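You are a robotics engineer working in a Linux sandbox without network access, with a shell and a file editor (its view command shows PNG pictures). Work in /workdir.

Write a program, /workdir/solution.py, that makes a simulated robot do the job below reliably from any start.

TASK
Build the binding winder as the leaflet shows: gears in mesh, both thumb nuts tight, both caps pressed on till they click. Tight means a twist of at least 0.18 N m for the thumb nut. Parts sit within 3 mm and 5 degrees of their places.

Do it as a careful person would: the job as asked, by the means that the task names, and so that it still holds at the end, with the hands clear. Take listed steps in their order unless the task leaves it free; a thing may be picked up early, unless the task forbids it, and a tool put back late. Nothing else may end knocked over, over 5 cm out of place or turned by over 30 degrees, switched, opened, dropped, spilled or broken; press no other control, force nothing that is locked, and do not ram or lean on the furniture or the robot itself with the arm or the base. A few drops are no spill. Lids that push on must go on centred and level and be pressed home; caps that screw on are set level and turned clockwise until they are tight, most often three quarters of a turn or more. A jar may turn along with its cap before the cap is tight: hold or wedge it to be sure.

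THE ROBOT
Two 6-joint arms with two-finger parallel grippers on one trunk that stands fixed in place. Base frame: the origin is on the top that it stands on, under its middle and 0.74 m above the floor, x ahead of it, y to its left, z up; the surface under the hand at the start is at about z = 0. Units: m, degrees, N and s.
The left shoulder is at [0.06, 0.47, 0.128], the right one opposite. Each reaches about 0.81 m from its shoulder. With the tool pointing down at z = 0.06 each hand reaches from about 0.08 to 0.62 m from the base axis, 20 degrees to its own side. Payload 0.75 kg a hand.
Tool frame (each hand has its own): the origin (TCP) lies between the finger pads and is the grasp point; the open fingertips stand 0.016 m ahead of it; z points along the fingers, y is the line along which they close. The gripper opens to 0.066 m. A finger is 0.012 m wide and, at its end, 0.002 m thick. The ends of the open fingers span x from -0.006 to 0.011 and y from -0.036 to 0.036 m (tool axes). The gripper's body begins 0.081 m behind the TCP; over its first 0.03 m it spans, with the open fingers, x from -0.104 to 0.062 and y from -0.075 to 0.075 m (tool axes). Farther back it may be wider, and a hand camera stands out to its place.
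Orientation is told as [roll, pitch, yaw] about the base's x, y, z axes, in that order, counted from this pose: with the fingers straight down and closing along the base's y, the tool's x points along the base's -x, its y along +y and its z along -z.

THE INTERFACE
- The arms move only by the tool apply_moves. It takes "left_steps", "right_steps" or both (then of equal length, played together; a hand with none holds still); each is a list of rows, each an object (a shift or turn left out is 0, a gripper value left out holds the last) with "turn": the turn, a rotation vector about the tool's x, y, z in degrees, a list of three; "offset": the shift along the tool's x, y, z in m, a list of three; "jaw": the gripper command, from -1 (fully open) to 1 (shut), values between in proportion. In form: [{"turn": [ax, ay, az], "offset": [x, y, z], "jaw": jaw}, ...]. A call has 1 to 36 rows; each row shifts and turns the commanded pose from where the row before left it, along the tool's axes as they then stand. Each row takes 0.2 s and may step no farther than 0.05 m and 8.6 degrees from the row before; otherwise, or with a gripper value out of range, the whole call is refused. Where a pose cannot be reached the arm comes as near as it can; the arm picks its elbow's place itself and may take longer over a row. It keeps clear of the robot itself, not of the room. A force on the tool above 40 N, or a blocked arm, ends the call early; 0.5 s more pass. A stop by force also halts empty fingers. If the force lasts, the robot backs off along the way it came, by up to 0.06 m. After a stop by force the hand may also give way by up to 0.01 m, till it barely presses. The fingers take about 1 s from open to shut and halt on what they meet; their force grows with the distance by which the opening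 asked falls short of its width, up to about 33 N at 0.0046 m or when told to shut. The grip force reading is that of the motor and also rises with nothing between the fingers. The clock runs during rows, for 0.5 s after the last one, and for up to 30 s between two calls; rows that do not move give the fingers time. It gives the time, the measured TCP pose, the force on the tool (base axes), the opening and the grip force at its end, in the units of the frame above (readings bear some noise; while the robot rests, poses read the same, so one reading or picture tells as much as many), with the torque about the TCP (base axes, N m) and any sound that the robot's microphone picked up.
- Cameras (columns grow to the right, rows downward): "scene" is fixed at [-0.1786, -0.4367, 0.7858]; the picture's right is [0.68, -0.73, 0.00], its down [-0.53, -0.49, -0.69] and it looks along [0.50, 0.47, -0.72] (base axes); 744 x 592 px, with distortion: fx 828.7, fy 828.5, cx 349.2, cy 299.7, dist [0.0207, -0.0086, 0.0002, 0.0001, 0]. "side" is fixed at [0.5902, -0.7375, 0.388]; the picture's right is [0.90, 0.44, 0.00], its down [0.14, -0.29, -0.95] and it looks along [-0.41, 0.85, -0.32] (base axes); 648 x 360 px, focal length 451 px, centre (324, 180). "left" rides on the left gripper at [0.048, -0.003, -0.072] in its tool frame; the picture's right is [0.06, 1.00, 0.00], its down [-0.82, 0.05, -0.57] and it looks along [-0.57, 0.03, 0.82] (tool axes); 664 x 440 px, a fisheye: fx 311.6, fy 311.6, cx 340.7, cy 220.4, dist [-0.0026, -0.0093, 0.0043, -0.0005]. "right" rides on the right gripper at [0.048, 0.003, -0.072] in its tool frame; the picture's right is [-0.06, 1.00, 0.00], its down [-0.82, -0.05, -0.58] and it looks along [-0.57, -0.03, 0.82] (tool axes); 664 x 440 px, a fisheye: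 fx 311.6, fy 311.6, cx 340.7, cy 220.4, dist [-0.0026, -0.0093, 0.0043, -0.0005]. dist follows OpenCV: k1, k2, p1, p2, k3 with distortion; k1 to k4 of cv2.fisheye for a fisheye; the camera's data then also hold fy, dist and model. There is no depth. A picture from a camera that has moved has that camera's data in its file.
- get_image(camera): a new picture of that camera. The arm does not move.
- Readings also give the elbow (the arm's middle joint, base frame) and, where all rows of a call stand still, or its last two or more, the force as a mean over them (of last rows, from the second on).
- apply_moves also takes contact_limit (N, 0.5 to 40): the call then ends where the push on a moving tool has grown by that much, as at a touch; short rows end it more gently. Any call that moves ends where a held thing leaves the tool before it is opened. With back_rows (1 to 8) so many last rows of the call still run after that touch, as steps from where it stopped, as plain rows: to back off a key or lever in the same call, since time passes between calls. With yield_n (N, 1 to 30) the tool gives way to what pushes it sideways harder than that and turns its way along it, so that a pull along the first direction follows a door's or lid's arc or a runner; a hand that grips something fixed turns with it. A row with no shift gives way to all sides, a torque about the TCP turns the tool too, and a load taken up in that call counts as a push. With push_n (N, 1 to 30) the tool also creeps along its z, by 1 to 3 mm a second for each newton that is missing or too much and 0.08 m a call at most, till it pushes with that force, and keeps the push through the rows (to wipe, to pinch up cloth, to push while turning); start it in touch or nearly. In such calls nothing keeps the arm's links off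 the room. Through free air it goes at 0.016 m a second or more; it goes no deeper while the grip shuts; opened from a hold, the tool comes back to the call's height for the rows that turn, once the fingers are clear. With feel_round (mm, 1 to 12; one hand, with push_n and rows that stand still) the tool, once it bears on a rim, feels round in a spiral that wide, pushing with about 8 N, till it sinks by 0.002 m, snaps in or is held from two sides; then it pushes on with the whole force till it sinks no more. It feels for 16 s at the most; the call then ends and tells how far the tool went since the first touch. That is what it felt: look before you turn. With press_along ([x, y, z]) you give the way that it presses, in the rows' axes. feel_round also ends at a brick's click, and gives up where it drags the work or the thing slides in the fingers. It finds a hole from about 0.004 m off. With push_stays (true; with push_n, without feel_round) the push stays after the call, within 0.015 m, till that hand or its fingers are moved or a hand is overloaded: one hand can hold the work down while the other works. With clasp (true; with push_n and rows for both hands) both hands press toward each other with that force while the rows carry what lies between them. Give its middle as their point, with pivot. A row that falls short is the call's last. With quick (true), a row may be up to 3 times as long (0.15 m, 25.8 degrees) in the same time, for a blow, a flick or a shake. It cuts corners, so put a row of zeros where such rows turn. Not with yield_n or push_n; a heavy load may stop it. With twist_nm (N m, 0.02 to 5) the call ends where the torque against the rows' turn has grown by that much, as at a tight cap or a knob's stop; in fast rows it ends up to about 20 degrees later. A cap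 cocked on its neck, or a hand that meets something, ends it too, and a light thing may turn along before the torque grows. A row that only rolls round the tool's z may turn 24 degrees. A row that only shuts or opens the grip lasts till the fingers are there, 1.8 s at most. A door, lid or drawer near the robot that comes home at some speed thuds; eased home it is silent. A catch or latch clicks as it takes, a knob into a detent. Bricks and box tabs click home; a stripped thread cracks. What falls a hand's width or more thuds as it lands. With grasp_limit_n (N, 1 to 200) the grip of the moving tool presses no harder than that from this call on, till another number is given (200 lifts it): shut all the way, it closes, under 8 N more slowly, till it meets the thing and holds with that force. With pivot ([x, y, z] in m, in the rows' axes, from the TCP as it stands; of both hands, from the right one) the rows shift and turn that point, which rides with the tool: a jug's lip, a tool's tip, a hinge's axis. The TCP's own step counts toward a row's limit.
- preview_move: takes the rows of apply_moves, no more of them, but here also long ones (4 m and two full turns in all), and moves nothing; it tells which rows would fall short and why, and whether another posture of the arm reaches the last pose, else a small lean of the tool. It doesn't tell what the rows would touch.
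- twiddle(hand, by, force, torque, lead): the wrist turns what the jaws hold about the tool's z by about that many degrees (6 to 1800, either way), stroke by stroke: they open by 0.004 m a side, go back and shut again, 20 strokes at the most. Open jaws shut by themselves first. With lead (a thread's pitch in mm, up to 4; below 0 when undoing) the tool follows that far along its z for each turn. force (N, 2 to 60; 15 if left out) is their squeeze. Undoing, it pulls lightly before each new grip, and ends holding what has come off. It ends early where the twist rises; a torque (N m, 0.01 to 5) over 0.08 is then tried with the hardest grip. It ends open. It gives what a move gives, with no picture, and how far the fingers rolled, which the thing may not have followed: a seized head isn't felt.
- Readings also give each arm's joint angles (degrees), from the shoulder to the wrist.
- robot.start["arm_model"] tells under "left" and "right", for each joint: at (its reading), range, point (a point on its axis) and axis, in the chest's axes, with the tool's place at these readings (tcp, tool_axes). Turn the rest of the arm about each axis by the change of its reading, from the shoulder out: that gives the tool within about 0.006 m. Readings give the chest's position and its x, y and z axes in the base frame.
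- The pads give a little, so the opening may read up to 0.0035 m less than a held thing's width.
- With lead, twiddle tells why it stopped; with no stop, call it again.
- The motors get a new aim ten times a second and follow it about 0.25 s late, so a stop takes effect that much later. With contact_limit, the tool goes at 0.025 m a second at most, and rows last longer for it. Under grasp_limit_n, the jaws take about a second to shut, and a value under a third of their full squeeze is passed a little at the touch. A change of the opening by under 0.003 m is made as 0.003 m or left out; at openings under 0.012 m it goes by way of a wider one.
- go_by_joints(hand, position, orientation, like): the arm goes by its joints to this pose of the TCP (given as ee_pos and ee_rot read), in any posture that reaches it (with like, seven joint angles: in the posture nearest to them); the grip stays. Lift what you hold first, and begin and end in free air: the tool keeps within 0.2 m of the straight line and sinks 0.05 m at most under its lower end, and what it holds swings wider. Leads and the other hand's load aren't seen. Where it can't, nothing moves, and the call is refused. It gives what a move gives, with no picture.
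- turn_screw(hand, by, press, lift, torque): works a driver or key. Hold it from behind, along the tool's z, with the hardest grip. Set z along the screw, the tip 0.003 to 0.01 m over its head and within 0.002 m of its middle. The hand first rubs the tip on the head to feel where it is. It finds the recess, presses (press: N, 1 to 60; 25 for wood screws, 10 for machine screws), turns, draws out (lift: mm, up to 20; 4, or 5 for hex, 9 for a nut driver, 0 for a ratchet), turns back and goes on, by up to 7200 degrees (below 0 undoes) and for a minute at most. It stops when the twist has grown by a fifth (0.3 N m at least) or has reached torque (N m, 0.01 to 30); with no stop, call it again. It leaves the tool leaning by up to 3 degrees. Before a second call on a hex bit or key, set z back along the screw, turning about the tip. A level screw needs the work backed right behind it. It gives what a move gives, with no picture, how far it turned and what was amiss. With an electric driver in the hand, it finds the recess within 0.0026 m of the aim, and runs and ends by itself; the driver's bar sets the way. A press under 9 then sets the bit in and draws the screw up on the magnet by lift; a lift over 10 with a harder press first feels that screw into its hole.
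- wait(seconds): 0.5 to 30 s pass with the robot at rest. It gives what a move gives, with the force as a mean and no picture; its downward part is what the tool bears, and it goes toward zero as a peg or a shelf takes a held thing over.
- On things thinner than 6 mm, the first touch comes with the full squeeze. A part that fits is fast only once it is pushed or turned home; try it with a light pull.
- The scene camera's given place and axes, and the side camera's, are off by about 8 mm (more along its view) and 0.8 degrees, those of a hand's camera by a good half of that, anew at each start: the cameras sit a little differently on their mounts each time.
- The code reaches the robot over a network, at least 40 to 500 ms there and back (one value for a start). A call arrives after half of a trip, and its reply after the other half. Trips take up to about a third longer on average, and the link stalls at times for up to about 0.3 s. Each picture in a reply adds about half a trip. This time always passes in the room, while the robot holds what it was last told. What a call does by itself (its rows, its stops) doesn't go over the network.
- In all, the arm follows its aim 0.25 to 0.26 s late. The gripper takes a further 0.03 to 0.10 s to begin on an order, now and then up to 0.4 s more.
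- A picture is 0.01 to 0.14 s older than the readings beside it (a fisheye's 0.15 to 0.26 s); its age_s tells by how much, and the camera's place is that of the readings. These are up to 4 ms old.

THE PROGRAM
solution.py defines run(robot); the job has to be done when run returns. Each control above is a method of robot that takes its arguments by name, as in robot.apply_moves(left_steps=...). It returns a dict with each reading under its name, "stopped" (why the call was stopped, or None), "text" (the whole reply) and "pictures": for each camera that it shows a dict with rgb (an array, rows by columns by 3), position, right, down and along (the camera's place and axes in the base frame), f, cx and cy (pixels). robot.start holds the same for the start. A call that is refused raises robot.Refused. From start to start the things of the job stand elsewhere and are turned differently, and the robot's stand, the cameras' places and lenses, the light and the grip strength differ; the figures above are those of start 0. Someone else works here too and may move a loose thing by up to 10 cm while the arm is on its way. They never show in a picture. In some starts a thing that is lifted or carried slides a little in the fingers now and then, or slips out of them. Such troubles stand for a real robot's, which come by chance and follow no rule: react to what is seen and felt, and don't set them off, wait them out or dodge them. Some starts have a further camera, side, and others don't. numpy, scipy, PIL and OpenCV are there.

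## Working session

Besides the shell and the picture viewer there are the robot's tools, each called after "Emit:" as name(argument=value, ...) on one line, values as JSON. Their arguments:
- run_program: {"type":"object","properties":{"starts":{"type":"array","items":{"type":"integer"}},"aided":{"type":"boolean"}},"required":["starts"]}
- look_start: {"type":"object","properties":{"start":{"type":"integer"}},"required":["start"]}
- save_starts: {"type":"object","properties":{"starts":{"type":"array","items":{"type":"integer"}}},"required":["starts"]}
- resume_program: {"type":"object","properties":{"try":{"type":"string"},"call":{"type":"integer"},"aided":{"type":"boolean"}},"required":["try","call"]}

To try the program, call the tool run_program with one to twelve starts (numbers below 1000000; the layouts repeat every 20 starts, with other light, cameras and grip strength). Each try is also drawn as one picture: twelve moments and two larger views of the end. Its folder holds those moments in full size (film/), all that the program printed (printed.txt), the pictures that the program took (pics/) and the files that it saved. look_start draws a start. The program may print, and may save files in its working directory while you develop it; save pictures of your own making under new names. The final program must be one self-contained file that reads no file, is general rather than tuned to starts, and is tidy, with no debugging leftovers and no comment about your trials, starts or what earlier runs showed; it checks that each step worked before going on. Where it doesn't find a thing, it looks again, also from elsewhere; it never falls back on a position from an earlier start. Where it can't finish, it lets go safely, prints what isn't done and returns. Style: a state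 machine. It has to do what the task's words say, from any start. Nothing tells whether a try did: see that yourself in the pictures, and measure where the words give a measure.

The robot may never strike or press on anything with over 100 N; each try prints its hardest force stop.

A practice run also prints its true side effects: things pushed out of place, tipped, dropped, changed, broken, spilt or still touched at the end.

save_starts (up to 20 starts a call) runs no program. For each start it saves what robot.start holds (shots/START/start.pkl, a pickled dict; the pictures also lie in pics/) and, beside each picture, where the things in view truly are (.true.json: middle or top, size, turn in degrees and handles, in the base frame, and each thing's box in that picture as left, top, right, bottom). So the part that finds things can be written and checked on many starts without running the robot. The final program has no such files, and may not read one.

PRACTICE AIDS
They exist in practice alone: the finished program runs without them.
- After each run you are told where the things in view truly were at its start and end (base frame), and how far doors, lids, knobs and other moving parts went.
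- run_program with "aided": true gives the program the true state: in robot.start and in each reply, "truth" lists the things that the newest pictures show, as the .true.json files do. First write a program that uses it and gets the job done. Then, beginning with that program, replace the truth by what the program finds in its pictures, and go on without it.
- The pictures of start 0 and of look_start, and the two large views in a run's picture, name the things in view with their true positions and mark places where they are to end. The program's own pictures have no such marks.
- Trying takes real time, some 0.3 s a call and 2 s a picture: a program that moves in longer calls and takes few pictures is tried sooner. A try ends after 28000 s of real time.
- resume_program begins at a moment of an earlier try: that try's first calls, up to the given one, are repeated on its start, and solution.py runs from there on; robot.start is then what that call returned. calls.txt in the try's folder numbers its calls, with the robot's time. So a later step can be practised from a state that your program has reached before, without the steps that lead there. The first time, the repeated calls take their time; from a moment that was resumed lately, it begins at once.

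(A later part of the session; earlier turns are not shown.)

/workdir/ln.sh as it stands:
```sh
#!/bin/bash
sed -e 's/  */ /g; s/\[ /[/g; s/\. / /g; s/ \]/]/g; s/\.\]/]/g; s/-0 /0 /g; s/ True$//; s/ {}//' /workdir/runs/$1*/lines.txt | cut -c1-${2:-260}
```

Emit:
run_program(starts=[1,3,4,25,27,30,48,53], aided=true)

```text
start 1: the program ran to its end; ended at 2328 s after 294 calls; force stops 0; side effects: none; picture: runs/019_start1/film.png
truly, at the start (base frame, m): large gear middle [0.265, -0.195, 0.038], turned -168.0 degrees; small gear middle [0.23, 0.463, 0.043], turned -40.0 degrees; middle gear middle [0.21, 0.29, 0.023], turned 154.0 degrees; bridge plate middle [0.445, 0.1, 0.028], turned -90.0 degrees; crank middle [0.37, -0.262, 0.032], turned 158.0 degrees; binding reel middle [0.417, 0.385, 0.024], turned -105.0 degrees; thumb nut middle [0.456, 0.272, 0.02], turned -88.0 degrees; thumb nut middle [0.438, -0.113, 0.02], turned 44.0 degrees; crank cap middle [0.495, -0.039, 0.019], turned -56.0 degrees; reel cap middle [0.392, 0.238, 0.019], turned 102.0 degrees; winder base middle [0.305, 0.1, 0.041], turned -90.0 degrees; grey project board middle [0.35, 0.1, 0.012], turned -90.0 degrees; winder leaflet middle [0.625, 0.1, 0.133], turned -90.0 degrees; turned star flag middle [0.395, -0.344, 0.001], its own corners [[0.422, -0.382, 0.001], [0.42, -0.306, 0.001], [0.322, -0.344, 0.0], [0.322, -0.344, 0.0]], 100% lying open; turned holly flag middle [0.267, -0.346, 0.001], its own corners [[0.291, -0.385, 0.001], [0.294, -0.31, 0.001], [0.193, -0.343, 0.0], [0.193, -0.343, 0.0]], 100% lying open; turned deer flag middle [0.394, -0.455, 0.001], its own corners [[0.42, -0.493, 0.001], [0.42, -0.417, 0.001], [0.32, -0.455, 0.001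], [0.32, -0.455, 0.001]], 100% lying open
truly, at the end (base frame, m): large gear middle [0.305, 0.048, 0.056], turned 179.0 degrees; small gear middle [0.305, 0.151, 0.061], turned -90.0 degrees; middle gear middle [0.305, 0.108, 0.041], turned 158.0 degrees; bridge plate middle [0.326, 0.099, 0.056], turned -91.0 degrees; crank middle [0.37, -0.262, 0.032], turned 157.0 degrees; binding reel middle [0.417, 0.385, 0.024], turned -105.0 degrees; thumb nut middle [0.456, 0.272, 0.02], turned -88.0 degrees; thumb nut middle [0.438, -0.113, 0.02], turned 44.0 degrees; crank cap middle [0.495, -0.039, 0.019], turned -56.0 degrees; reel cap middle [0.392, 0.238, 0.019], turned 102.0 degrees; turned star flag middle [0.395, -0.344, 0.001], its own corners [[0.422, -0.382, 0.001], [0.42, -0.306, 0.001], [0.322, -0.344, 0.0], [0.322, -0.344, 0.0]], 100% lying open; turned deer flag middle [0.394, -0.455, 0.001], its own corners [[0.42, -0.493, 0.001], [0.42, -0.417, 0.001], [0.32, -0.455, 0.001], [0.32, -0.455, 0.001]], 100% lying open; turned holly flag middle [0.267, -0.346, 0.001], its own corners [[0.291, -0.385, 0.001], [0.294, -0.31, 0.001], [0.193, -0.343, 0.0], [0.193, -0.343, 0.0]], 100% lying open; turned forest flag middle [0.259, -0.471, 0.001], its own corners [[0.272, -0.515, 0.001], [0.295, -0.443, 0.001], [0.189, -0.45, 0.0], [0.189, -0.45, 0.0]], 100% lying open; grey project board middle [0.35, 0.1, 0.012], turned -90.0 degrees; winder base middle [0.305, 0.1, 0.041], turned -90.0 degrees
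pick: the large gear is not where it was
mount: test drop
mount: test drop
mount: test drop
plan: found no way to bring the bridge plate to its place
search: the bridge plate was not found
CRASH olution.py", line 822, in play
    reply = self.robot.apply_moves(**{f"{self.side}_steps": rows[first:first + 36]}, **limits)
  File "solution.py", line 2324, in g
    if r.get('clock',0)>2300: raise Exception('TOO LONG')
                              ^^^^^^^^^^^^^^^^^^^^^^^^^^^
Exception: TOO LONG

calls {'apply_moves': (177, 2370), 'get_image': (105, 237), 'wait': (12, 70)} cpu 3072

start 3: the program ran to its end; ended at 764 s after 380 calls; force stops 1, the hardest at 41 N; side effects: winder crank cap is still touched; picture: runs/019_start3/film.png
truly, at the start (base frame, m): large gear middle [0.193, -0.187, 0.038], turned 3.0 degrees; small gear middle [0.292, 0.338, 0.043], turned -115.0 degrees; middle gear middle [0.192, 0.119, 0.023], turned 151.0 degrees; bridge plate middle [0.445, 0.05, 0.028], turned -90.0 degrees; crank middle [0.523, -0.225, 0.029], turned -172.0 degrees; binding reel middle [0.41, 0.407, 0.024], turned 32.0 degrees; thumb nut middle [0.375, 0.241, 0.02], turned -16.0 degrees; thumb nut middle [0.377, 0.007, 0.02], turned -95.0 degrees; crank cap middle [0.39, -0.141, 0.019], turned -122.0 degrees; reel cap middle [0.331, 0.234, 0.019], turned -178.0 degrees; winder base middle [0.305, 0.05, 0.041], turned -90.0 degrees; grey project board middle [0.35, 0.05, 0.012], turned -90.0 degrees; winder leaflet middle [0.625, 0.05, 0.133], turned -90.0 degrees; turned star flag middle [0.395, -0.394, 0.001], its own corners [[0.422, -0.432, 0.001], [0.42, -0.356, 0.001], [0.322, -0.394, 0.0], [0.322, -0.394, 0.0]], 100% lying open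; turned holly flag middle [0.267, -0.396, 0.001], its own corners [[0.291, -0.435, 0.001], [0.294, -0.36, 0.001], [0.193, -0.393, 0.0], [0.193, -0.393, 0.0]], 100% lying open
truly, at the end (base frame, m): large gear middle [0.4, -0.341, 0.161], turned -70.0 degrees; small gear middle [0.306, 0.094, 0.061], turned -122.0 degrees; middle gear middle [0.306, 0.052, 0.041], turned 157.0 degrees; bridge plate middle [0.371, -0.352, 0.116], turned 19.0 degrees; crank middle [0.37, -0.352, 0.165], turned -158.0 degrees; binding reel middle [0.075, -0.006, 0.012], turned -92.0 degrees; thumb nut middle [0.214, 0.026, 0.025], turned -169.0 degrees; thumb nut middle [0.293, -0.246, 0.025], turned -66.0 degrees; crank cap middle [0.384, -0.346, 0.18], turned -34.0 degrees; reel cap middle [0.332, 0.234, 0.019], turned -178.0 degrees; turned star flag middle [0.395, -0.394, 0.001], its own corners [[0.422, -0.432, 0.001], [0.42, -0.356, 0.001], [0.322, -0.394, 0.0], [0.322, -0.394, 0.0]], 100% lying open; turned holly flag middle [0.267, -0.396, 0.001], its own corners [[0.291, -0.435, 0.001], [0.294, -0.36, 0.001], [0.193, -0.393, 0.0], [0.193, -0.393, 0.0]], 100% lying open; turned deer flag middle [0.394, -0.505, 0.001], its own corners [[0.42, -0.543, 0.001], [0.42, -0.467, 0.001], [0.32, -0.505, 0.001], [0.32, -0.505, 0.001]], 100% lying open; turned forest flag middle [0.259, -0.521, 0.001], its own corners [[0.272, -0.565, 0.001], [0.295, -0.493, 0.001], [0.189, -0.5, 0.0], [0.189, -0.5, 0.0]], 100% lying open; grey project board middle [0.351, 0.05, 0.012], turned -90.0 degrees; winder base middle [0.306, 0.043, 0.041], turned -90.0 degrees
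mount: test drop
mount: test drop
mount: the right hand was stopped: stopped in row 5 (right hand): the force on the tool passed its limit at 41 N (the readings are from after the stop); the commanded pose is now the measured one
mount: something is in the way of the right hand
put_aside: found no place to put the crank cap down
put_aside: found no place to put the crank cap down
put_aside: found no place to put the crank cap down
put_aside: found no place to put the crank cap down
put_aside: found no place to put the crank cap down
put_aside: found no place to put the crank cap down
finish: found no place to put the crank cap down
Not done: crank cap, reel cap
calls {'apply_moves': (271, 1482), 'get_image': (89, 194), 'wait': (20, 201)} cpu 84

start 4: the program ran to its end; ended at 917 s after 465 calls; force stops 0; side effects: none; picture: runs/019_start4/film.png
truly, at the start (base frame, m): large gear middle [0.175, -0.065, 0.035], turned -80.0 degrees; small gear middle [0.292, 0.45, 0.037], turned 20.0 degrees; middle gear middle [0.206, 0.407, 0.023], turned -91.0 degrees; bridge plate middle [0.445, 0.05, 0.028], turned -90.0 degrees; crank middle [0.374, -0.29, 0.032], turned -5.0 degrees; binding reel middle [0.42, 0.345, 0.024], turned -26.0 degrees; thumb nut middle [0.373, 0.231, 0.02], turned 144.0 degrees; thumb nut middle [0.381, 0.055, 0.02], turned -48.0 degrees; crank cap middle [0.442, -0.115, 0.019], turned 17.0 degrees; reel cap middle [0.456, 0.233, 0.019], turned 153.0 degrees; winder base middle [0.305, 0.05, 0.041], turned -90.0 degrees; grey project board middle [0.35, 0.05, 0.012], turned -90.0 degrees; winder leaflet middle [0.623, 0.056, 0.133], turned -90.0 degrees; turned star flag middle [0.395, -0.394, 0.001], its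 own corners [[0.422, -0.432, 0.001], [0.421, -0.356, 0.001], [0.322, -0.394, 0.0], [0.322, -0.394, 0.0]], 100% lying open; turned holly flag middle [0.267, -0.396, 0.001], its own corners [[0.291, -0.435, 0.001], [0.294, -0.36, 0.001], [0.194, -0.393, 0.0], [0.194, -0.393, 0.0]], 100% lying open
truly, at the end (base frame, m): large gear middle [0.305, -0.002, 0.056], turned -180.0 degrees; small gear middle [0.305, 0.101, 0.061], turned -4.0 degrees; middle gear middle [0.305, 0.059, 0.041], turned -177.0 degrees; bridge plate middle [0.304, 0.051, 0.056], turned -90.0 degrees; crank middle [0.306, -0.022, 0.081], turned -90.0 degrees; binding reel middle [0.304, 0.102, 0.073], turned -94.0 degrees; thumb nut middle [0.305, 0.175, 0.074], turned 132.0 degrees; thumb nut middle [0.305, -0.074, 0.074], turned -117.0 degrees; crank cap middle [0.305, -0.002, 0.082], turned 35.0 degrees; reel cap middle [0.305, 0.101, 0.092], turned 123.0 degrees; turned star flag middle [0.395, -0.394, 0.001], its own corners [[0.422, -0.432, 0.001], [0.421, -0.356, 0.001], [0.322, -0.394, 0.0], [0.322, -0.394, 0.0]], 100% lying open; turned holly flag middle [0.267, -0.396, 0.001], its own corners [[0.291, -0.435, 0.001], [0.294, -0.36, 0.001], [0.194, -0.393, 0.0], [0.194, -0.393, 0.0]], 100% lying open; turned deer flag middle [0.394, -0.505, 0.001], its own corners [[0.42, -0.543, 0.001], [0.42, -0.467, 0.001], [0.32, -0.505, 0.001], [0.32, -0.505, 0.001]], 100% lying open; turned forest flag middle [0.259, -0.521, 0.001], its own corners [[0.272, -0.564, 0.001], [0.296, -0.493, 0.001], [0.189, -0.499, 0.0], [0.189, -0.499, 0.0]], 100% lying open; winder base middle [0.305, 0.05, 0.041], turned -90.0 degrees; grey project board middle [0.35, 0.05, 0.012], turned -90.0 degrees
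pick: the small gear is not where it was
mount: test drop
mount: test drop
mount: test drop
mount: test drop
pick: the reel is not where it was
mount: test drop
mount: test drop
mount: test drop
The winder is built.
calls {'apply_moves': (316, 1380), 'get_image': (129, 239), 'wait': (20, 25)} cpu 131

start 25: the program ran to its end; ended at 717 s after 245 calls; force stops 1, the hardest at 43 N; side effects: none; picture: runs/019_start25/film.png
truly, at the start (base frame, m): large gear middle [0.167, -0.115, 0.034], turned 6.0 degrees; small gear middle [0.158, 0.185, 0.031], turned -145.0 degrees; middle gear middle [0.164, 0.028, 0.017], turned -124.0 degrees; bridge plate middle [0.445, 0.05, 0.028], turned -90.0 degrees; crank middle [0.385, -0.242, 0.032], turned 139.0 degrees; binding reel middle [0.461, 0.399, 0.024], turned -159.0 degrees; thumb nut middle [0.368, 0.247, 0.02], turned 78.0 degrees; thumb nut middle [0.438, -0.134, 0.02], turned 50.0 degrees; crank cap middle [0.391, -0.15, 0.019], turned -123.0 degrees; reel cap middle [0.444, 0.251, 0.019], turned 7.0 degrees; winder base middle [0.305, 0.05, 0.041], turned -90.0 degrees; grey project board middle [0.35, 0.05, 0.012], turned -90.0 degrees; winder leaflet middle [0.631, 0.053, 0.133], turned -90.0 degrees; turned holly flag middle [0.267, -0.396, 0.001], its own corners [[0.291, -0.435, 0.001], [0.294, -0.36, 0.001], [0.194, -0.393, 0.0], [0.194, -0.393, 0.0]], 100% lying open; turned star flag middle [0.395, -0.394, 0.001], its own corners [[0.422, -0.432, 0.001], [0.421, -0.356, 0.001], [0.322, -0.394, 0.0], [0.322, -0.394, 0.0]], 100% lying open; turned deer flag middle [0.394, -0.505, 0.001], its own corners [[0.42, -0.543, 0.001], [0.42, -0.467, 0.001], [0.32, -0.505, 0.001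], [0.32, -0.505, 0.001]], 100% lying open
truly, at the end (base frame, m): large gear middle [0.305, -0.002, 0.056], turned 0.0 degrees; small gear middle [0.081, 0.116, 0.013], turned 173.0 degrees; middle gear middle [0.305, 0.059, 0.041], turned 157.0 degrees; bridge plate middle [0.445, 0.05, 0.028], turned -90.0 degrees; crank middle [0.385, -0.242, 0.032], turned 139.0 degrees; binding reel middle [0.461, 0.399, 0.024], turned -159.0 degrees; thumb nut middle [0.368, 0.247, 0.02], turned 78.0 degrees; thumb nut middle [0.438, -0.134, 0.02], turned 50.0 degrees; crank cap middle [0.391, -0.15, 0.019], turned -123.0 degrees; reel cap middle [0.444, 0.251, 0.019], turned 7.0 degrees; turned star flag middle [0.395, -0.394, 0.001], its own corners [[0.422, -0.432, 0.001], [0.421, -0.356, 0.001], [0.322, -0.394, 0.0], [0.322, -0.394, 0.0]], 100% lying open; turned holly flag middle [0.267, -0.396, 0.001], its own corners [[0.291, -0.435, 0.001], [0.294, -0.36, 0.001], [0.194, -0.393, 0.0], [0.194, -0.393, 0.0]], 100% lying open; turned deer flag middle [0.394, -0.505, 0.001], its own corners [[0.42, -0.543, 0.001], [0.42, -0.467, 0.001], [0.32, -0.505, 0.001], [0.32, -0.505, 0.001]], 100% lying open; turned forest flag middle [0.259, -0.521, 0.001], its own corners [[0.272, -0.564, 0.001], [0.296, -0.493, 0.001], [0.189, -0.499, 0.0], [0.189, -0.499, 0.0]], 100% lying open; winder base middle [0.305, 0.05, 0.041], turned -90.0 degrees; grey project board middle [0.35, 0.05, 0.012], turned -90.0 degrees
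mount: test drop
pick: the fingers did not get the small gear
pick: the left hand was stopped: stopped in row 5 (left hand): the force on the tool passed its limit at 43 N (the readings are from after the stop); the commanded pose is now the measured one
pick: the fingers did not get the small gear
pick: the fingers did not get the small gear
plan: found no way to set the small gear upright
plan: found no way to set the small gear upright
plan: found no way to set the small gear upright
plan: found no way to set the small gear upright
Not done: small gear, bridge plate, thumb nut, thumb nut, reel, crank, crank cap, reel cap
calls {'apply_moves': (149, 753), 'get_image': (78, 185), 'wait': (18, 41)} cpu 146

start 27: the program ran to its end; ended at 1022 s after 215 calls; force stops 0; side effects: none; picture: runs/019_start27/film.png
truly, at the start (base frame, m): large gear middle [0.247, -0.201, 0.038], turned -48.0 degrees; small gear middle [0.215, 0.125, 0.043], turned 144.0 degrees; middle gear middle [0.167, 0.285, 0.017], turned -22.0 degrees; bridge plate middle [0.445, 0.05, 0.028], turned -90.0 degrees; crank middle [0.349, -0.279, 0.032], turned -57.0 degrees; binding reel middle [0.369, 0.279, 0.024], turned 104.0 degrees; thumb nut middle [0.394, 0.002, 0.02], turned 174.0 degrees; thumb nut middle [0.471, -0.161, 0.02], turned -21.0 degrees; crank cap middle [0.408, -0.168, 0.019], turned -22.0 degrees; reel cap middle [0.386, 0.142, 0.019], turned 1.0 degrees; winder base middle [0.305, 0.05, 0.041], turned -90.0 degrees; grey project board middle [0.35, 0.05, 0.012], turned -90.0 degrees; winder leaflet middle [0.625, 0.05, 0.133], turned -90.0 degrees; turned holly flag middle [0.267, -0.396, 0.001], its own corners [[0.291, -0.435, 0.001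], [0.294, -0.36, 0.001], [0.194, -0.393, 0.0], [0.194, -0.393, 0.0]], 100% lying open; turned star flag middle [0.395, -0.394, 0.001], its own corners [[0.422, -0.432, 0.001], [0.421, -0.356, 0.001], [0.322, -0.394, 0.0], [0.322, -0.394, 0.0]], 100% lying open; turned deer flag middle [0.394, -0.505, 0.001], its own corners [[0.42, -0.543, 0.001], [0.42, -0.467, 0.001], [0.32, -0.505, 0.001], [0.32, -0.505, 0.001]], 100% lying open
truly, at the end (base frame, m): large gear middle [0.305, -0.002, 0.056], turned 0.0 degrees; small gear middle [0.305, 0.101, 0.061], turned 150.0 degrees; middle gear middle [0.305, 0.058, 0.041], turned -23.0 degrees; bridge plate middle [0.363, 0.053, 0.028], turned -88.0 degrees; crank middle [0.349, -0.279, 0.032], turned -57.0 degrees; binding reel middle [0.369, 0.279, 0.024], turned 104.0 degrees; thumb nut middle [0.397, 0.002, 0.02], turned 172.0 degrees; thumb nut middle [0.471, -0.161, 0.02], turned -21.0 degrees; crank cap middle [0.408, -0.168, 0.019], turned -22.0 degrees; reel cap middle [0.395, 0.142, 0.019], turned -2.0 degrees; turned star flag middle [0.395, -0.394, 0.001], its own corners [[0.422, -0.432, 0.001], [0.421, -0.356, 0.001], [0.322, -0.394, 0.0], [0.322, -0.394, 0.0]], 100% lying open; turned holly flag middle [0.267, -0.396, 0.001], its own corners [[0.291, -0.435, 0.001], [0.294, -0.36, 0.001], [0.194, -0.393, 0.0], [0.194, -0.393, 0.0]], 100% lying open; turned deer flag middle [0.394, -0.505, 0.001], its own corners [[0.42, -0.543, 0.001], [0.42, -0.467, 0.001], [0.32, -0.505, 0.001], [0.32, -0.505, 0.001]], 100% lying open; turned forest flag middle [0.259, -0.521, 0.001], its own corners [[0.272, -0.564, 0.001], [0.296, -0.493, 0.001], [0.189, -0.499, 0.0], [0.189, -0.499, 0.0]], 100% lying open; winder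 base middle [0.305, 0.05, 0.041], turned -90.0 degrees; grey project board middle [0.35, 0.05, 0.012], turned -90.0 degrees
mount: test drop
mount: test drop
mount: test drop
mount: the left hand was stopped: stopped in row 17 (left hand): the held thing left the tool; the commanded pose is now the measured one
plan: found no way to bring the bridge plate to its place
plan: found no way to bring the bridge plate to its place
plan: found no way to bring the bridge plate to its place
plan: found no way to bring the bridge plate to its place
plan: found no way to bring the bridge plate to its place
plan: found no way to bring the bridge plate to its place
plan: found no way to bring the bridge plate to its place
Not done: bridge plate, thumb nut, thumb nut, reel, crank, crank cap, reel cap
calls {'apply_moves': (126, 888), 'get_image': (67, 154), 'wait': (22, 185)} cpu 987

start 30: the program ran to its end; ended at 1035 s after 214 calls; force stops 0; side effects: none; picture: runs/019_start30/film.png
truly, at the start (base frame, m): large gear middle [0.158, 0.079, 0.033], turned -8.0 degrees; small gear middle [0.222, -0.045, 0.043], turned -165.0 degrees; middle gear middle [0.275, 0.299, 0.023], turned 73.0 degrees; bridge plate middle [0.445, 0.1, 0.028], turned -90.0 degrees; crank middle [0.404, -0.26, 0.032], turned -1.0 degrees; binding reel middle [0.432, 0.358, 0.024], turned 101.0 degrees; thumb nut middle [0.336, 0.324, 0.02], turned -17.0 degrees; thumb nut middle [0.381, -0.026, 0.02], turned 0.0 degrees; crank cap middle [0.499, -0.021, 0.019], turned 155.0 degrees; reel cap middle [0.455, 0.273, 0.019], turned -171.0 degrees; winder base middle [0.305, 0.1, 0.041], turned -90.0 degrees; grey project board middle [0.35, 0.1, 0.012], turned -90.0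 degrees; turned star flag middle [0.395, -0.344, 0.001], its own corners [[0.422, -0.382, 0.001], [0.421, -0.306, 0.001], [0.322, -0.344, 0.0], [0.322, -0.344, 0.0]], 100% lying open; turned holly flag middle [0.267, -0.346, 0.001], its own corners [[0.291, -0.385, 0.001], [0.294, -0.31, 0.001], [0.193, -0.343, 0.0], [0.193, -0.343, 0.0]], 100% lying open; winder leaflet middle [0.628, 0.111, 0.133], turned -89.0 degrees; turned deer flag middle [0.394, -0.455, 0.001], its own corners [[0.42, -0.493, 0.001], [0.42, -0.417, 0.001], [0.32, -0.455, 0.001], [0.32, -0.455, 0.001]], 100% lying open
truly, at the end (base frame, m): large gear middle [0.305, 0.048, 0.056], turned -90.0 degrees; small gear middle [0.305, 0.151, 0.061], turned -151.0 degrees; middle gear middle [0.305, 0.109, 0.041], turned 45.0 degrees; bridge plate middle [0.356, 0.098, 0.03], turned -90.0 degrees; crank middle [0.404, -0.26, 0.032], turned -1.0 degrees; binding reel middle [0.432, 0.358, 0.024], turned 101.0 degrees; thumb nut middle [0.336, 0.324, 0.02], turned -17.0 degrees; thumb nut middle [0.383, -0.026, 0.02], turned 0.0 degrees; crank cap middle [0.499, -0.021, 0.019], turned 155.0 degrees; reel cap middle [0.455, 0.273, 0.019], turned -171.0 degrees; turned star flag middle [0.395, -0.344, 0.001], its own corners [[0.422, -0.382, 0.001], [0.421, -0.306, 0.001], [0.322, -0.344, 0.0], [0.322, -0.344, 0.0]], 100% lying open; turned deer flag middle [0.394, -0.455, 0.001], its own corners [[0.42, -0.493, 0.001], [0.42, -0.417, 0.001], [0.32, -0.455, 0.001], [0.32, -0.455, 0.001]], 100% lying open; turned holly flag middle [0.267, -0.346, 0.001], its own corners [[0.291, -0.385, 0.001], [0.294, -0.31, 0.001], [0.193, -0.343, 0.0], [0.193, -0.343, 0.0]], 100% lying open; turned forest flag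 middle [0.259, -0.471, 0.001], its own corners [[0.272, -0.514, 0.001], [0.296, -0.443, 0.001], [0.189, -0.449, 0.0], [0.189, -0.449, 0.0]], 100% lying open; grey project board middle [0.35, 0.1, 0.012], turned -90.0 degrees; winder base middle [0.305, 0.1, 0.041], turned -90.0 degrees
mount: test drop
plan: found no way to bring the bridge plate to its place
plan: found no way to bring the bridge plate to its place
plan: found no way to bring the bridge plate to its place
plan: found no way to bring the bridge plate to its place
plan: found no way to bring the bridge plate to its place
plan: found no way to bring the bridge plate to its place
plan: found no way to bring the bridge plate to its place
plan: found no way to bring the bridge plate to its place
Not done: bridge plate, thumb nut, thumb nut, reel, crank, crank cap, reel cap
calls {'apply_moves': (137, 916), 'get_image': (59, 124), 'wait': (18, 215)} cpu 1049

start 48: the program ran to its end; ended at 864 s after 517 calls; force stops 0; side effects: winder crank cap is still touched; picture: runs/019_start48/film.png
truly, at the start (base frame, m): large gear middle [0.26, -0.212, 0.038], turned 20.0 degrees; small gear middle [0.161, 0.146, 0.031], turned 139.0 degrees; middle gear middle [0.196, 0.35, 0.023], turned 165.0 degrees; bridge plate middle [0.445, 0.05, 0.028], turned -90.0 degrees; crank middle [0.463, -0.238, 0.032], turned -84.0 degrees; binding reel middle [0.43, 0.332, 0.024], turned 93.0 degrees; thumb nut middle [0.38, 0.224, 0.02], turned 6.0 degrees; thumb nut middle [0.495, -0.123, 0.02], turned 43.0 degrees; crank cap middle [0.498, 0.026, 0.019], turned 71.0 degrees; reel cap middle [0.453, 0.249, 0.019], turned -115.0 degrees; winder base middle [0.305, 0.05, 0.041], turned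 -90.0 degrees; grey project board middle [0.35, 0.05, 0.012], turned -90.0 degrees; winder leaflet middle [0.625, 0.032, 0.133], turned -90.0 degrees; turned star flag middle [0.395, -0.394, 0.001], its own corners [[0.422, -0.432, 0.001], [0.421, -0.356, 0.001], [0.322, -0.394, 0.0], [0.322, -0.394, 0.0]], 100% lying open; turned holly flag middle [0.267, -0.396, 0.001], its own corners [[0.291, -0.435, 0.001], [0.294, -0.36, 0.001], [0.194, -0.393, 0.0], [0.194, -0.393, 0.0]], 100% lying open
truly, at the end (base frame, m): large gear middle [0.305, -0.002, 0.056], turned 1.0 degrees; small gear middle [0.304, 0.102, 0.061], turned 151.0 degrees; middle gear middle [0.305, 0.059, 0.041], turned 158.0 degrees; bridge plate middle [0.305, 0.051, 0.056], turned -90.0 degrees; crank middle [0.305, -0.023, 0.081], turned -90.0 degrees; binding reel middle [0.304, 0.102, 0.073], turned 61.0 degrees; thumb nut middle [0.305, 0.175, 0.074], turned -11.0 degrees; thumb nut middle [0.305, -0.075, 0.074], turned 57.0 degrees; crank cap middle [0.387, 0.356, 0.175], turned 96.0 degrees; reel cap middle [0.453, 0.249, 0.019], turned -115.0 degrees; turned star flag middle [0.395, -0.394, 0.001], its own corners [[0.422, -0.432, 0.001], [0.421, -0.356, 0.001], [0.322, -0.394, 0.0], [0.322, -0.394, 0.0]], 100% lying open; turned holly flag middle [0.267, -0.396, 0.001], its own corners [[0.291, -0.435, 0.001], [0.294, -0.36, 0.001], [0.194, -0.393, 0.0], [0.194, -0.393, 0.0]], 100% lying open; turned deer flag middle [0.394, -0.505, 0.001], its own corners [[0.42, -0.543, 0.001], [0.42, -0.467, 0.001], [0.32, -0.505, 0.001], [0.32, -0.505, 0.001]], 100% lying open; turned forest flag middle [0.259, -0.521, 0.001], its own corners [[0.272, -0.564, 0.001], [0.296, -0.493, 0.001], [0.189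, -0.499, 0.0], [0.189, -0.499, 0.0]], 100% lying open; winder base middle [0.305, 0.05, 0.041], turned -90.0 degrees; grey project board middle [0.35, 0.05, 0.012], turned -90.0 degrees
mount: test drop
mount: test drop
mount: test drop
mount: the crank cap does not slip onto its place
mount: the crank cap does not slip onto its place
put_aside: found no place to put the crank cap down
put_aside: found no place to put the crank cap down
put_aside: found no place to put the crank cap down
put_aside: found no place to put the crank cap down
put_aside: found no place to put the crank cap down
put_aside: found no place to put the crank cap down
finish: found no place to put the crank cap down
Not done: crank cap, reel cap
calls {'apply_moves': (387, 1445), 'get_image': (108, 209), 'wait': (22, 60)} cpu 78

start 53: the program ran to its end; ended at 2308 s after 609 calls; force stops 0; side effects: none; picture: runs/019_start53/film.png
truly, at the start (base frame, m): large gear middle [0.222, -0.249, 0.038], turned -92.0 degrees; small gear middle [0.222, 0.005, 0.043], turned 166.0 degrees; middle gear middle [0.196, 0.315, 0.023], turned -153.0 degrees; bridge plate middle [0.445, 0.05, 0.028], turned -90.0 degrees; crank middle [0.384, -0.172, 0.032], turned -77.0 degrees; binding reel middle [0.396, 0.374, 0.024], turned -73.0 degrees; thumb nut middle [0.477, 0.268, 0.02], turned 120.0 degrees; thumb nut middle [0.497, -0.103, 0.02], turned -35.0 degrees; crank cap middle [0.382, -0.076, 0.019], turned -54.0 degrees; reel cap middle [0.425, 0.255, 0.019], turned -90.0 degrees; winder base middle [0.305, 0.05, 0.041], turned -90.0 degrees; grey project board middle [0.35, 0.05, 0.012], turned -90.0 degrees; turned holly flag middle [0.267, -0.396, 0.001],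 its own corners [[0.291, -0.435, 0.001], [0.294, -0.36, 0.001], [0.194, -0.393, 0.0], [0.194, -0.393, 0.0]], 100% lying open; turned star flag middle [0.395, -0.394, 0.001], its own corners [[0.422, -0.432, 0.001], [0.421, -0.356, 0.001], [0.322, -0.394, 0.0], [0.322, -0.394, 0.0]], 100% lying open; winder leaflet middle [0.629, 0.028, 0.133], turned -89.0 degrees; turned deer flag middle [0.394, -0.505, 0.001], its own corners [[0.42, -0.543, 0.001], [0.42, -0.467, 0.001], [0.32, -0.505, 0.001], [0.32, -0.505, 0.001]], 100% lying open
truly, at the end (base frame, m): large gear middle [0.304, -0.002, 0.056], turned -87.0 degrees; small gear middle [0.303, 0.101, 0.061], turned -174.0 degrees; middle gear middle [0.303, 0.059, 0.041], turned -161.0 degrees; bridge plate middle [0.304, 0.05, 0.056], turned -89.0 degrees; crank middle [0.42, -0.01, 0.029], turned -99.0 degrees; binding reel middle [0.304, 0.101, 0.073], turned -84.0 degrees; thumb nut middle [0.302, 0.176, 0.074], turned -59.0 degrees; thumb nut middle [0.305, -0.075, 0.074], turned -17.0 degrees; crank cap middle [0.382, -0.076, 0.019], turned -54.0 degrees; reel cap middle [0.425, 0.255, 0.019], turned -90.0 degrees; winder base middle [0.304, 0.05, 0.041], turned -89.0 degrees; grey project board middle [0.35, 0.05, 0.012], turned -90.0 degrees; winder leaflet middle [0.629, 0.028, 0.133], turned -89.0 degrees; turned holly flag middle [0.267, -0.396, 0.001], its own corners [[0.291, -0.435, 0.001], [0.294, -0.36, 0.001], [0.194, -0.393, 0.0], [0.194, -0.393, 0.0]], 100% lying open; turned star flag middle [0.395, -0.394, 0.001], its own corners [[0.422, -0.432, 0.001], [0.421, -0.356, 0.001], [0.322, -0.394, 0.0], [0.322, -0.394, 0.0]], 100% lying open
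mount: test drop
mount: test drop
mount: test drop
pick: the thumb nut is not where it was
mount: test drop
mount: test drop
pick: the crank is not where it was
pick: the crank is not where it was
pick: the crank is not where it was
pick: the crank is not where it was
CRASH olution.py", line 822, in play
    reply = self.robot.apply_moves(**{f"{self.side}_steps": rows[first:first + 36]}, **limits)
  File "solution.py", line 2324, in g
    if r.get('clock',0)>2300: raise Exception('TOO LONG')
                              ^^^^^^^^^^^^^^^^^^^^^^^^^^^
Exception: TOO LONG

calls {'apply_moves': (401, 2860), 'get_image': (188, 385), 'wait': (20, 34)} cpu 1018
```

```bash
cd /workdir; for k in 1 3 4 25 27 30 48 53; do echo "=== $k"; ./ln.sh 019_start$k 125 | grep -E "DROP|FOUND|TROUBLE|righting" | grep -v "test drop" | awk '{k=$0; sub(/^[0-9]+ /,"",k); if(k!=p)print; p=k}' ; done
```

```text
=== 1
24 TROUBLE the large gear is not where it was
31 FOUND large gear [323.2 -182.2 12] 0.0 truth [([323.0, -180.0, 38.0], 0)]
70 DROP middle gear [301.3 116.5 74.8] seat [306 107.4 30]
77 FOUND middle gear [278.4 160.9 30] 0.0 truth [([277.0, 162.0, 41.0], 0)]
117 DROP small gear [284.5 238.7 86.1] seat [306.2 149.7 30]
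124 FOUND small gear [272.4 354.3 12] 0.0 truth [([271.0, 356.0, 43.0], 0)]
161 DROP bridge plate [306.2 97.7 111.2] seat [306.2 97.7 52.1]
170 FOUND bridge plate [505.4 195.9 16] 43.7 truth [([326.0, 99.0, 56.0], 52)]
170 TROUBLE found no way to bring the bridge plate to its place
243 TROUBLE the bridge plate was not found
=== 3
83 DROP small gear [293.3 313.2 84.8] seat [308 101.6 30]
90 FOUND small gear [286.8 329.1 12] 0.0 truth [([286.0, 329.0, 43.0], 0)]
278 DROP crank cap [308.5 -1.1 114.5] seat [308.5 -1.1 75.3]
285 FOUND crank cap [366.9 -60.7 12] 0.0 truth [([362.0, -62.0, 19.0], 0)]
348 TROUBLE the right hand was stopped: stopped in row 5 (right hand): the force on the tool passed its limit at 41 N (the re
362 TROUBLE something is in the way of the right hand
365 TROUBLE found no place to put the crank cap down
143 DROP bridge plate [301.5 102.1 117.2] seat [301.5 102.1 52.1]
150 FOUND bridge plate [496.9 145.5 20.7] 40.0 truth [([356.0, 98.0, 30.0], 53)]
150 TROUBLE found no way to bring the bridge plate to its place
158 FOUND bridge plate [501.3 117.4 17.3] 39.3 truth [([356.0, 98.0, 30.0], 53)]
158 TROUBLE found no way to bring the bridge plate to its place
164 FOUND bridge plate [502.9 169.4 15.4] 39.3 truth [([356.0, 98.0, 30.0], 53)]
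164 TROUBLE found no way to bring the bridge plate to its place
172 FOUND bridge plate [501.5 132.6 17] 39.5 truth [([356.0, 98.0, 30.0], 53)]
172 TROUBLE found no way to bring the bridge plate to its place
185 FOUND bridge plate [501 113.8 17.7] 39.5 truth [([356.0, 98.0, 30.0], 53)]
185 TROUBLE found no way to bring the bridge plate to its place
192 FOUND bridge plate [504.7 14.2 16.8] 40.2 truth [([356.0, 98.0, 30.0], 53)]
192 TROUBLE found no way to bring the bridge plate to its place
202 FOUND bridge plate [504.4 102.8 15.2] 38.9 truth [([356.0, 98.0, 30.0], 53)]
202 TROUBLE found no way to bring the bridge plate to its place
211 FOUND bridge plate [500.6 92.1 18.5] 39.5 truth [([356.0, 98.0, 30.0], 53)]
211 TROUBLE found no way to bring the bridge plate to its place
=== 4
82 TROUBLE the small gear is not where it was
89 FOUND small gear [369.4 472.7 0] 0.0 truth [([365.0, 475.0, 31.0], 0)]
98 DROP small gear [400.8 371.1 49.9] seat [308.9 98.5 30]
105 FOUND small gear [394.2 368.3 12] 0.0 truth [([390.0, 371.0, 43.0], 0)]
145 DROP bridge plate [446.5 47.9 108.4] seat [308.7 47.5 52.1]
152 FOUND bridge plate [446.5 49.1 24] 0.0 truth [([443.0, 53.0, 28.0], 0)]
189 DROP thumb nut [312.6 -69.5 92.6] seat [308.2 -77.6 60.3]
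199 FOUND thumb nut [322.2 -44.2 64.2] 0.0 truth [([373.0, 231.0, 20.0], 0), ([320.0, -41.0, 68.0], 0)]
238 DROP thumb nut [376 227.9 78.4] seat [309 172.8 60.3]
245 FOUND thumb nut [375.3 227.9 12] 0.0 truth [([371.0, 232.0, 20.0], 0), ([305.0, -74.0, 74.0], 0)]
271 TROUBLE the reel is not where it was
278 FOUND reel [428.6 333.4 12] 0.0 truth [([424.0, 337.0, 24.0], 0)]
290 DROP reel [427.1 334 109.2] seat [308.2 98.9 61.3]
297 FOUND reel [420.5 322.6 12] 0.0 truth [([416.0, 326.0, 24.0], 0)]
339 DROP crank [333.3 -147.8 99] seat [308.1 -4.1 61.5]
346 FOUND crank [325.2 -183.5 12] 0.0 truth [([339.0, -192.0, 32.0], 0)]
376 DROP crank cap [395.4 -77.9 106] seat [308.4 -4.8 75.3]
383 FOUND crank cap [436.8 -112.2 12] 0.0 truth [([434.0, -109.0, 19.0], 0)]
146 DROP thumb nut [450.2 -111 92.7] seat [306.5 -74.1 60.3]
153 FOUND thumb nut [493.3 -123 12] 0.0 truth [([380.0, 224.0, 20.0], 0), ([492.0, -125.0, 20.0], 0)]
184 DROP thumb nut [378.3 226.7 95.2] seat [305.3 176.6 60.3]
191 FOUND thumb nut [378.4 227.5 12] 0.0 truth [([379.0, 226.0, 20.0], 0), ([305.0, -75.0, 74.0], 0)]
283 DROP crank cap [353 -4.4 86.5] seat [305.8 -0.7 75.3]
290 FOUND crank cap [426.2 2.7 12] 0.0 truth [([425.0, 1.0, 19.0], 0)]
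385 TROUBLE the crank cap does not slip onto its place
503 TROUBLE found no place to put the crank cap down
=== 25
85 DROP small gear [272.6 121.4 73.2] seat [313.6 97.5 30]
147 FOUND small gear [144.5 145.7 21.5] 107.4 truth [([106.0, 153.0, 13.0], 109)]
147 righting 107.4 22.0 inf 1
147 righting 107.4 107.4 3.0 1
156 TROUBLE the fingers did not get the small gear
164 FOUND small gear [147.6 147 21.8] 107.8 truth [([110.0, 156.0, 13.0], 108)]
164 righting 107.8 22.0 inf 1
164 righting 107.8 107.8 4.9 1
175 TROUBLE the left hand was stopped: stopped in row 5 (left hand): the force on the tool passed its limit at 43 N (the read
182 FOUND small gear [150 149.4 21.7] 107.9 truth [([112.0, 159.0, 13.0], 108)]
182 righting 107.9 22.0 inf 1
182 righting 107.9 107.9 11.1 1
191 TROUBLE the fingers did not get the small gear
199 FOUND small gear [152.9 147.8 21.8] 107.8 truth [([116.0, 160.0, 13.0], 108)]
199 righting 107.8 22.0 inf 1
199 righting 107.8 107.8 12.9 1
206 TROUBLE the fingers did not get the small gear
213 FOUND small gear [87.5 84.7 22.1] 108.2 truth [([81.0, 116.0, 13.0], 109)]
213 righting 108.2 22.0 inf 1
213 righting 108.2 108.2 inf 1
213 TROUBLE found no way to set the small gear upright
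222 FOUND small gear [88.2 84.8 22.8] 108.4 truth [([81.0, 116.0, 13.0], 109)]
222 righting 108.4 22.0 inf 1
222 righting 108.4 108.4 inf 1
222 TROUBLE found no way to set the small gear upright
232 FOUND small gear [88.1 85 22.8] 108.3 truth [([81.0, 116.0, 13.0], 109)]
232 righting 108.3 22.0 inf 1
232 righting 108.3 108.3 inf 1
232 TROUBLE found no way to set the small gear upright
242 FOUND small gear [88 84.8 22.8] 108.2 truth [([81.0, 116.0, 13.0], 109)]
242 righting 108.2 22.0 inf 1
242 righting 108.2 108.2 inf 1
242 TROUBLE found no way to set the small gear upright
=== 27
30 DROP large gear [256.2 -164.6 84.6] seat [303.9 -0.5 30]
37 FOUND large gear [248.1 -197.3 12] 0.0 truth [([249.0, -198.0, 38.0], 0)]
74 DROP middle gear [266.2 123.6 80.8] seat [304.2 59.6 30]
81 FOUND middle gear [231.2 183.7 12] 0.0 truth [([232.0, 183.0, 23.0], 0)]
145 DROP bridge plate [409.2 52.4 112] seat [304.3 50.4 52.1]
152 FOUND bridge plate [440.9 54.4 24] 0.0 truth [([442.0, 54.0, 28.0], 0)]
161 TROUBLE the left hand was stopped: stopped in row 17 (left hand): the held thing left the tool; the commanded pose is now
168 FOUND bridge plate [509.7 31 10.6] 43.6 truth [([363.0, 53.0, 28.0], 29)]
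168 TROUBLE found no way to bring the bridge plate to its place
174 FOUND bridge plate [359.8 54.2 23.8] 29.4 truth [([363.0, 53.0, 28.0], 29)]
174 TROUBLE found no way to bring the bridge plate to its place
180 FOUND bridge plate [359.7 54 24] 29.5 truth [([363.0, 53.0, 28.0], 29)]
180 TROUBLE found no way to bring the bridge plate to its place
186 FOUND bridge plate [504.8 180.7 15.5] 42.0 truth [([363.0, 53.0, 28.0], 29)]
186 TROUBLE found no way to bring the bridge plate to its place
196 FOUND bridge plate [359.8 54.1 23.7] 29.5 truth [([363.0, 53.0, 28.0], 29)]
196 TROUBLE found no way to bring the bridge plate to its place
204 FOUND bridge plate [359.8 54.1 23.9] 29.1 truth [([363.0, 53.0, 28.0], 29)]
204 TROUBLE found no way to bring the bridge plate to its place
212 FOUND bridge plate [359.7 54.1 23.9] 29.7 truth [([363.0, 53.0, 28.0], 29)]
212 TROUBLE found no way to bring the bridge plate to its place
=== 30
143 DROP bridge plate [301.5 102.1 117.2] seat [301.5 102.1 52.1]
150 FOUND bridge plate [496.9 145.5 20.7] 40.0 truth [([356.0, 98.0, 30.0], 53)]
150 TROUBLE found no way to bring the bridge plate to its place
158 FOUND bridge plate [501.3 117.4 17.3] 39.3 truth [([356.0, 98.0, 30.0], 53)]
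158 TROUBLE found no way to bring the bridge plate to its place
164 FOUND bridge plate [502.9 169.4 15.4] 39.3 truth [([356.0, 98.0, 30.0], 53)]
164 TROUBLE found no way to bring the bridge plate to its place
172 FOUND bridge plate [501.5 132.6 17] 39.5 truth [([356.0, 98.0, 30.0], 53)]
172 TROUBLE found no way to bring the bridge plate to its place
185 FOUND bridge plate [501 113.8 17.7] 39.5 truth [([356.0, 98.0, 30.0], 53)]
185 TROUBLE found no way to bring the bridge plate to its place
192 FOUND bridge plate [504.7 14.2 16.8] 40.2 truth [([356.0, 98.0, 30.0], 53)]
192 TROUBLE found no way to bring the bridge plate to its place
202 FOUND bridge plate [504.4 102.8 15.2] 38.9 truth [([356.0, 98.0, 30.0], 53)]
202 TROUBLE found no way to bring the bridge plate to its place
211 FOUND bridge plate [500.6 92.1 18.5] 39.5 truth [([356.0, 98.0, 30.0], 53)]
211 TROUBLE found no way to bring the bridge plate to its place
=== 48
146 DROP thumb nut [450.2 -111 92.7] seat [306.5 -74.1 60.3]
153 FOUND thumb nut [493.3 -123 12] 0.0 truth [([380.0, 224.0, 20.0], 0), ([492.0, -125.0, 20.0], 0)]
184 DROP thumb nut [378.3 226.7 95.2] seat [305.3 176.6 60.3]
191 FOUND thumb nut [378.4 227.5 12] 0.0 truth [([379.0, 226.0, 20.0], 0), ([305.0, -75.0, 74.0], 0)]
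283 DROP crank cap [353 -4.4 86.5] seat [305.8 -0.7 75.3]
290 FOUND crank cap [426.2 2.7 12] 0.0 truth [([425.0, 1.0, 19.0], 0)]
385 TROUBLE the crank cap does not slip onto its place
503 TROUBLE found no place to put the crank cap down
=== 53
67 DROP middle gear [258.3 162.5 73.3] seat [301.3 65.9 30]
74 FOUND middle gear [229.8 231.6 12] 0.0 truth [([236.0, 227.0, 23.0], 0)]
167 DROP thumb nut [402.4 -66.7 61.2] seat [303.9 -69.3 60.3]
174 FOUND thumb nut [467 -84 12] 0.0 truth [([477.0, 268.0, 20.0], 0), ([467.0, -93.0, 20.0], 0)]
211 DROP thumb nut [445 263.8 95.4] seat [299.7 180.2 60.3]
220 FOUND thumb nut [476.3 279.8 25] 89.4 truth [([491.0, 268.0, 25.0], 87), ([305.0, -75.0, 74.0], 0)]
220 righting 89.4 22.0 inf 1
220 righting 89.4 89.4 0.0 1
241 FOUND thumb nut [390.8 95.6 24.8] 89.2 truth [([399.0, 81.0, 25.0], 87), ([305.0, -75.0, 74.0], 0)]
241 righting 89.2 22.0 3.7 1
244 TROUBLE the thumb nut is not where it was
252 FOUND thumb nut [390.6 95.6 24.7] 89.4 truth [([399.0, 81.0, 25.0], 87), ([305.0, -75.0, 74.0], 0)]
252 righting 89.4 22.0 4.2 1
282 FOUND thumb nut [230.5 -121.7 12] 0.0 truth [([231.0, -126.0, 20.0], 0), ([305.0, -75.0, 74.0], 0)]
341 DROP reel [337.8 231.4 109.1] seat [299.2 107.3 61.3]
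356 FOUND reel [363.4 314.9 12] 0.0 truth [([371.0, 308.0, 24.0], 0)]
401 DROP crank [301.5 4.5 99.3] seat [301.5 4.5 61.5]
408 FOUND crank [440.9 16.7 24.7] 90.2 truth [([420.0, -10.0, 29.0], 90)]
410 righting 90.2 22.0 0.9 1
412 TROUBLE the crank is not where it was
469 FOUND crank [440.4 16.2 25.2] 90.1 truth [([420.0, -10.0, 29.0], 90)]
471 righting 90.1 22.0 2.0 1
475 TROUBLE the crank is not where it was
529 FOUND crank [440.2 15.6 25.4] 90.0 truth [([420.0, -10.0, 29.0], 90)]
532 righting 90.0 22.0 1.6 1
535 TROUBLE the crank is not where it was
591 FOUND crank [440.4 14.5 25.3] 90.6 truth [([420.0, -10.0, 29.0], 90)]
593 righting 90.6 22.0 3.5 1
598 TROUBLE the crank is not where it was
```

```bash
cd /workdir && ./ln.sh 019_start48 120 | awk '$1>=225 && $1<=400' | grep -E "gate|aimed|held|seated|check|base|turned|==" | cut -c1-110 | head -70
```

```text
225 held 0.86 0.81 p1.0 [0 0 -0.1] [0 0 -0.1]
226 aimed [0.3 0.1 -0.1 -0.3 0 27.4]
228 gate 24.0 [0.9 1.1 -0.1 -1.5 1.2 20.1] PASS
233 seated [0.3 0.3 -0.3 -0.3 0.9 0.5] False
235 held 0.89 0.84 p1.0 [-0.3 -0.1 -0.2] [0 0.1 -0]
238 == check reel 420.3
239 check [-0.1 -0.1 0.2 -0.4 0.4 0] False
239 == choose reel 420.3
239 == prepare crank 420.3
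242 == plan crank 430.7
242 == pick crank 430.7
251 held 0.73 0.79 p1.0 [-1.3 -1.6 -1.2] [-1.4 0.5 1.8]
251 == mount crank 446.1
253 held 0.83 0.77 p1.0 [0.1 0.3 0.2] [0 -0.1 -0]
255 held 0.83 0.78 p1.0 [0.1 0 0.1] [0 0 -0.1]
261 aimed [0.4 -0.4 0.6 0.3 0.6 16.5]
263 gate 13.8 [0.2 -0.9 0.7 1.2 -0.5 11] PASS
266 seated [0.1 0.2 0 0 -0.5 0.4] False
268 held 0.80 0.74 p1.0 [0.1 0 -0] [0 0 0]
271 == check crank 479.9
272 check [0 0.2 -1.3 0.1 -0.5 0] False
272 == choose crank 479.9
272 == prepare crank cap 479.9
272 == plan crank cap 479.9
272 == pick crank cap 479.9
282 held 0.64 0.69 p1.0 [-2.2 3.6 0.6] [1.2 1.2 -1.1]
282 == mount crank cap 502.8
283 == recover crank cap 506.8
286 == search crank cap 509.9
290 == resume crank cap 519.5
290 == prepare crank cap 519.5
290 == plan crank cap 519.5
290 == pick crank cap 519.5
297 held 0.66 0.68 p0.9 [-1.8 3.2 0.5] [0.6 0 -1.7]
297 == mount crank cap 531.9
299 held 0.73 0.65 p1.0 [0 0 -0] [0 0.1 0.1]
301 held 0.78 0.76 p1.0 [0 0.1 -0] [-0.1 0.1 0.1]
303 aimed [0.1 0.2 0.4 0.2 0 10.7]
306 gate 6.9 [0.4 0.1 0.3 0.6 -0.6 8.5] MISS
308 held 0.73 0.73 p1.0 [0 0 -0] [0.1 -0.1 -0.1]
320 aimed [0.8 -0.3 -1.3 -0.2 1.3 9.6]
321 gate 6.9 [0.9 -0.4 -1.3 0.7 1 8] MISS
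323 held 0.69 0.67 p1.0 [0 0 0] [0 0 -0]
331 aimed [-0.2 -0.1 1 0.8 0.1 10.6]
334 gate 6.9 [-0.4 0.1 1.1 0.8 -0.6 7.9] MISS
336 held 0.73 0.70 p1.0 [0 0 0] [0.1 0 -0]
336 aimed [-0.1 0.1 0.5 -0.3 0.4 9.9]
338 gate 6.9 [-0.2 0.1 0.4 0.2 -0.4 8] MISS
340 held 0.69 0.73 p1.0 [2.9 1.5 -1] [0.3 -0.2 -0.4]
346 aimed [0.1 -0.1 -1.1 0.3 -0.9 10.9]
347 gate 6.9 [0.2 -0.3 -1.3 1.1 -1.8 8.4] MISS
349 held 0.76 0.74 p1.0 [0 0 0] [0 -0.1 -0]
351 aimed [0.2 -0.5 -0.3 0.9 0.4 11.1]
352 gate 6.9 [0.4 -0.5 -0.3 1.5 -0.3 8.3] MISS
354 held 0.70 0.65 p1.0 [0 0 0] [0 0.1 0]
360 aimed [-0.2 0.4 1.3 -1.4 -0.4 10.3]
361 gate 6.9 [-0.3 0.2 1.3 -0.5 -1.1 8] MISS
363 held 0.76 0.75 p1.0 [0 0 -0] [0 0.1 0]
369 aimed [-0.4 -0.6 0.2 1.1 -0.8 10.4]
370 gate 6.9 [-0.5 -0.6 0.3 1.4 -1.8 8.5] MISS
372 held 0.76 0.71 p1.0 [0 0 0] [0.1 -0.1 -0.1]
376 aimed [0.3 -0.3 -0.3 -0.2 1.2 11.4]
377 gate 6.9 [0.3 -0.3 -0.2 0.7 0 8.5] MISS
379 held 0.70 0.65 p1.0 [0 0 0] [0 0 0]
383 aimed [-0.4 0 -0.3 -0.6 -1.5 11]
385 gate 6.9 [-0.6 -0.3 -0.4 -0.1 -2.8 8.2] MISS
385 == recover crank cap 659.4
388 == mount crank cap 662.5
390 held 0.76 0.77 p1.0 [0.6 0 -0.2] [-0.2 0.1 0.4]
392 held 0.76 0.73 p1.0 [0 -0.1 0] [0 0 -0]
```

```bash
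cd /workdir && ./ln.sh 019_start3 120 | awk '$1>=255 && $1<=366' | grep -E "gate|aimed|held|seated|check|base|turned|==|lower|HEARD|TROU" | cut -c1-110 | head -70
```

```text
255 held 0.79 0.74 p1.0 [0 0.1 -0.1] [0 0 0.1]
257 held 0.82 0.79 p1.0 [-0.2 0 0.2] [0 0 -0]
260 aimed [0.5 0 0 -0.1 0.6 16.5]
262 gate 13.8 [0.2 -0.8 0.1 0.8 0 9.6] PASS
263 lower 9.6 0 [-0.2 0.3 3.2] [1.6 1.7 2.5]
264 lower 3.2 0 [-0.4 -0.3 0.6] [0.8 2.2 3]
264 seated [-0.1 -0.1 0.1 0.3 -0.4 0.6] False
266 held 0.79 0.74 p1.0 [-0.3 0 0.2] [0 0 0.1]
269 == check crank 503.1
270 check [0 0.3 -0.5 0.3 -0.5 0] False
270 == choose crank 503.1
270 == prepare crank cap 503.1
270 == plan crank cap 503.1
270 == pick crank cap 503.1
277 held 0.34 0.75 p1.0 [-0.8 4 -0] [0 -0.8 -1.4]
277 == mount crank cap 516.4
278 TROUBLE test drop
278 == recover crank cap 522.8
281 == search crank cap 527.4
285 == resume crank cap 535.5
285 == prepare crank cap 535.5
285 == plan crank cap 535.5
285 == pick crank cap 535.5
288 base 0.71 217 [-0.2 0.7 0.4]
290 turned crank 2.4 0.52
295 held 0.63 0.53 0.68 p1.0 [1.3 -20.5 0.3] [-4 0.1 10.4]
295 == mount crank cap 561.9
297 base 0.66 297 [0.2 -0.5 -0.6]
297 held 0.40 0.32 0.58 p1.0 [0.4 -12.2 0.3] [3.3 0.3 -18.1]
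299 held 0.63 0.60 p1.0 [0 0 0] [0 0.1 0]
311 aimed [0.4 -0.4 0.7 -4 0.2 11]
314 gate 6.9 [-0.4 -2 -0.2 0.4 0.3 7.3] MISS
316 base 0.58 265 [0.1 0 0.1]
316 held 0.50 0.45 0.74 p1.0 [2.7 -1.3 3.4] [0.9 -0.3 -7]
328 aimed [0 -1.8 0.4 -2.3 1.8 13.3]
329 gate 6.9 [-0.2 -2.5 0.4 -2.3 1.7 13.4] MISS
331 base 0.80 263 [-0.2 0.5 -0.3]
331 held 0.68 0.76 p1.0 [2.3 0.6 -6.4] [0.2 0.2 -0.9]
332 HEARD snap
343 aimed [0.3 -0.4 -0.4 -2.9 1.7 13.2]
344 gate 6.9 [0.2 -0.6 -0.7 -2.7 1.7 13.2] MISS
346 base 0.67 267 [-0.1 0.5 -0.3]
346 turned crank -1.7 0.59
346 held 0.48 0.63 p1.0 [-0.8 0.2 0.2] [1.2 0 -1.1]
348 TROUBLE the right hand was stopped: stopped in row 5 (right hand): the force on the tool passed its limit 
348 == recover crank cap 662.1
351 == mount crank cap 666.6
354 base 0.51 269 [0.5 -0.1 -4.4]
354 held 0.51 0.71 p1.0 [1.4 1.6 -3.7] [-1 -0.2 3.4]
356 base 0.53 276 [0 0 -0]
356 held 0.82 0.73 p1.0 [1.1 0.1 -1.8] [0 -0.5 -0]
362 TROUBLE something is in the way of the right hand
362 == recover crank cap 698.8
365 == put_aside crank cap 703.3
365 TROUBLE found no place to put the crank cap down
365 == recover crank cap 703.3
```

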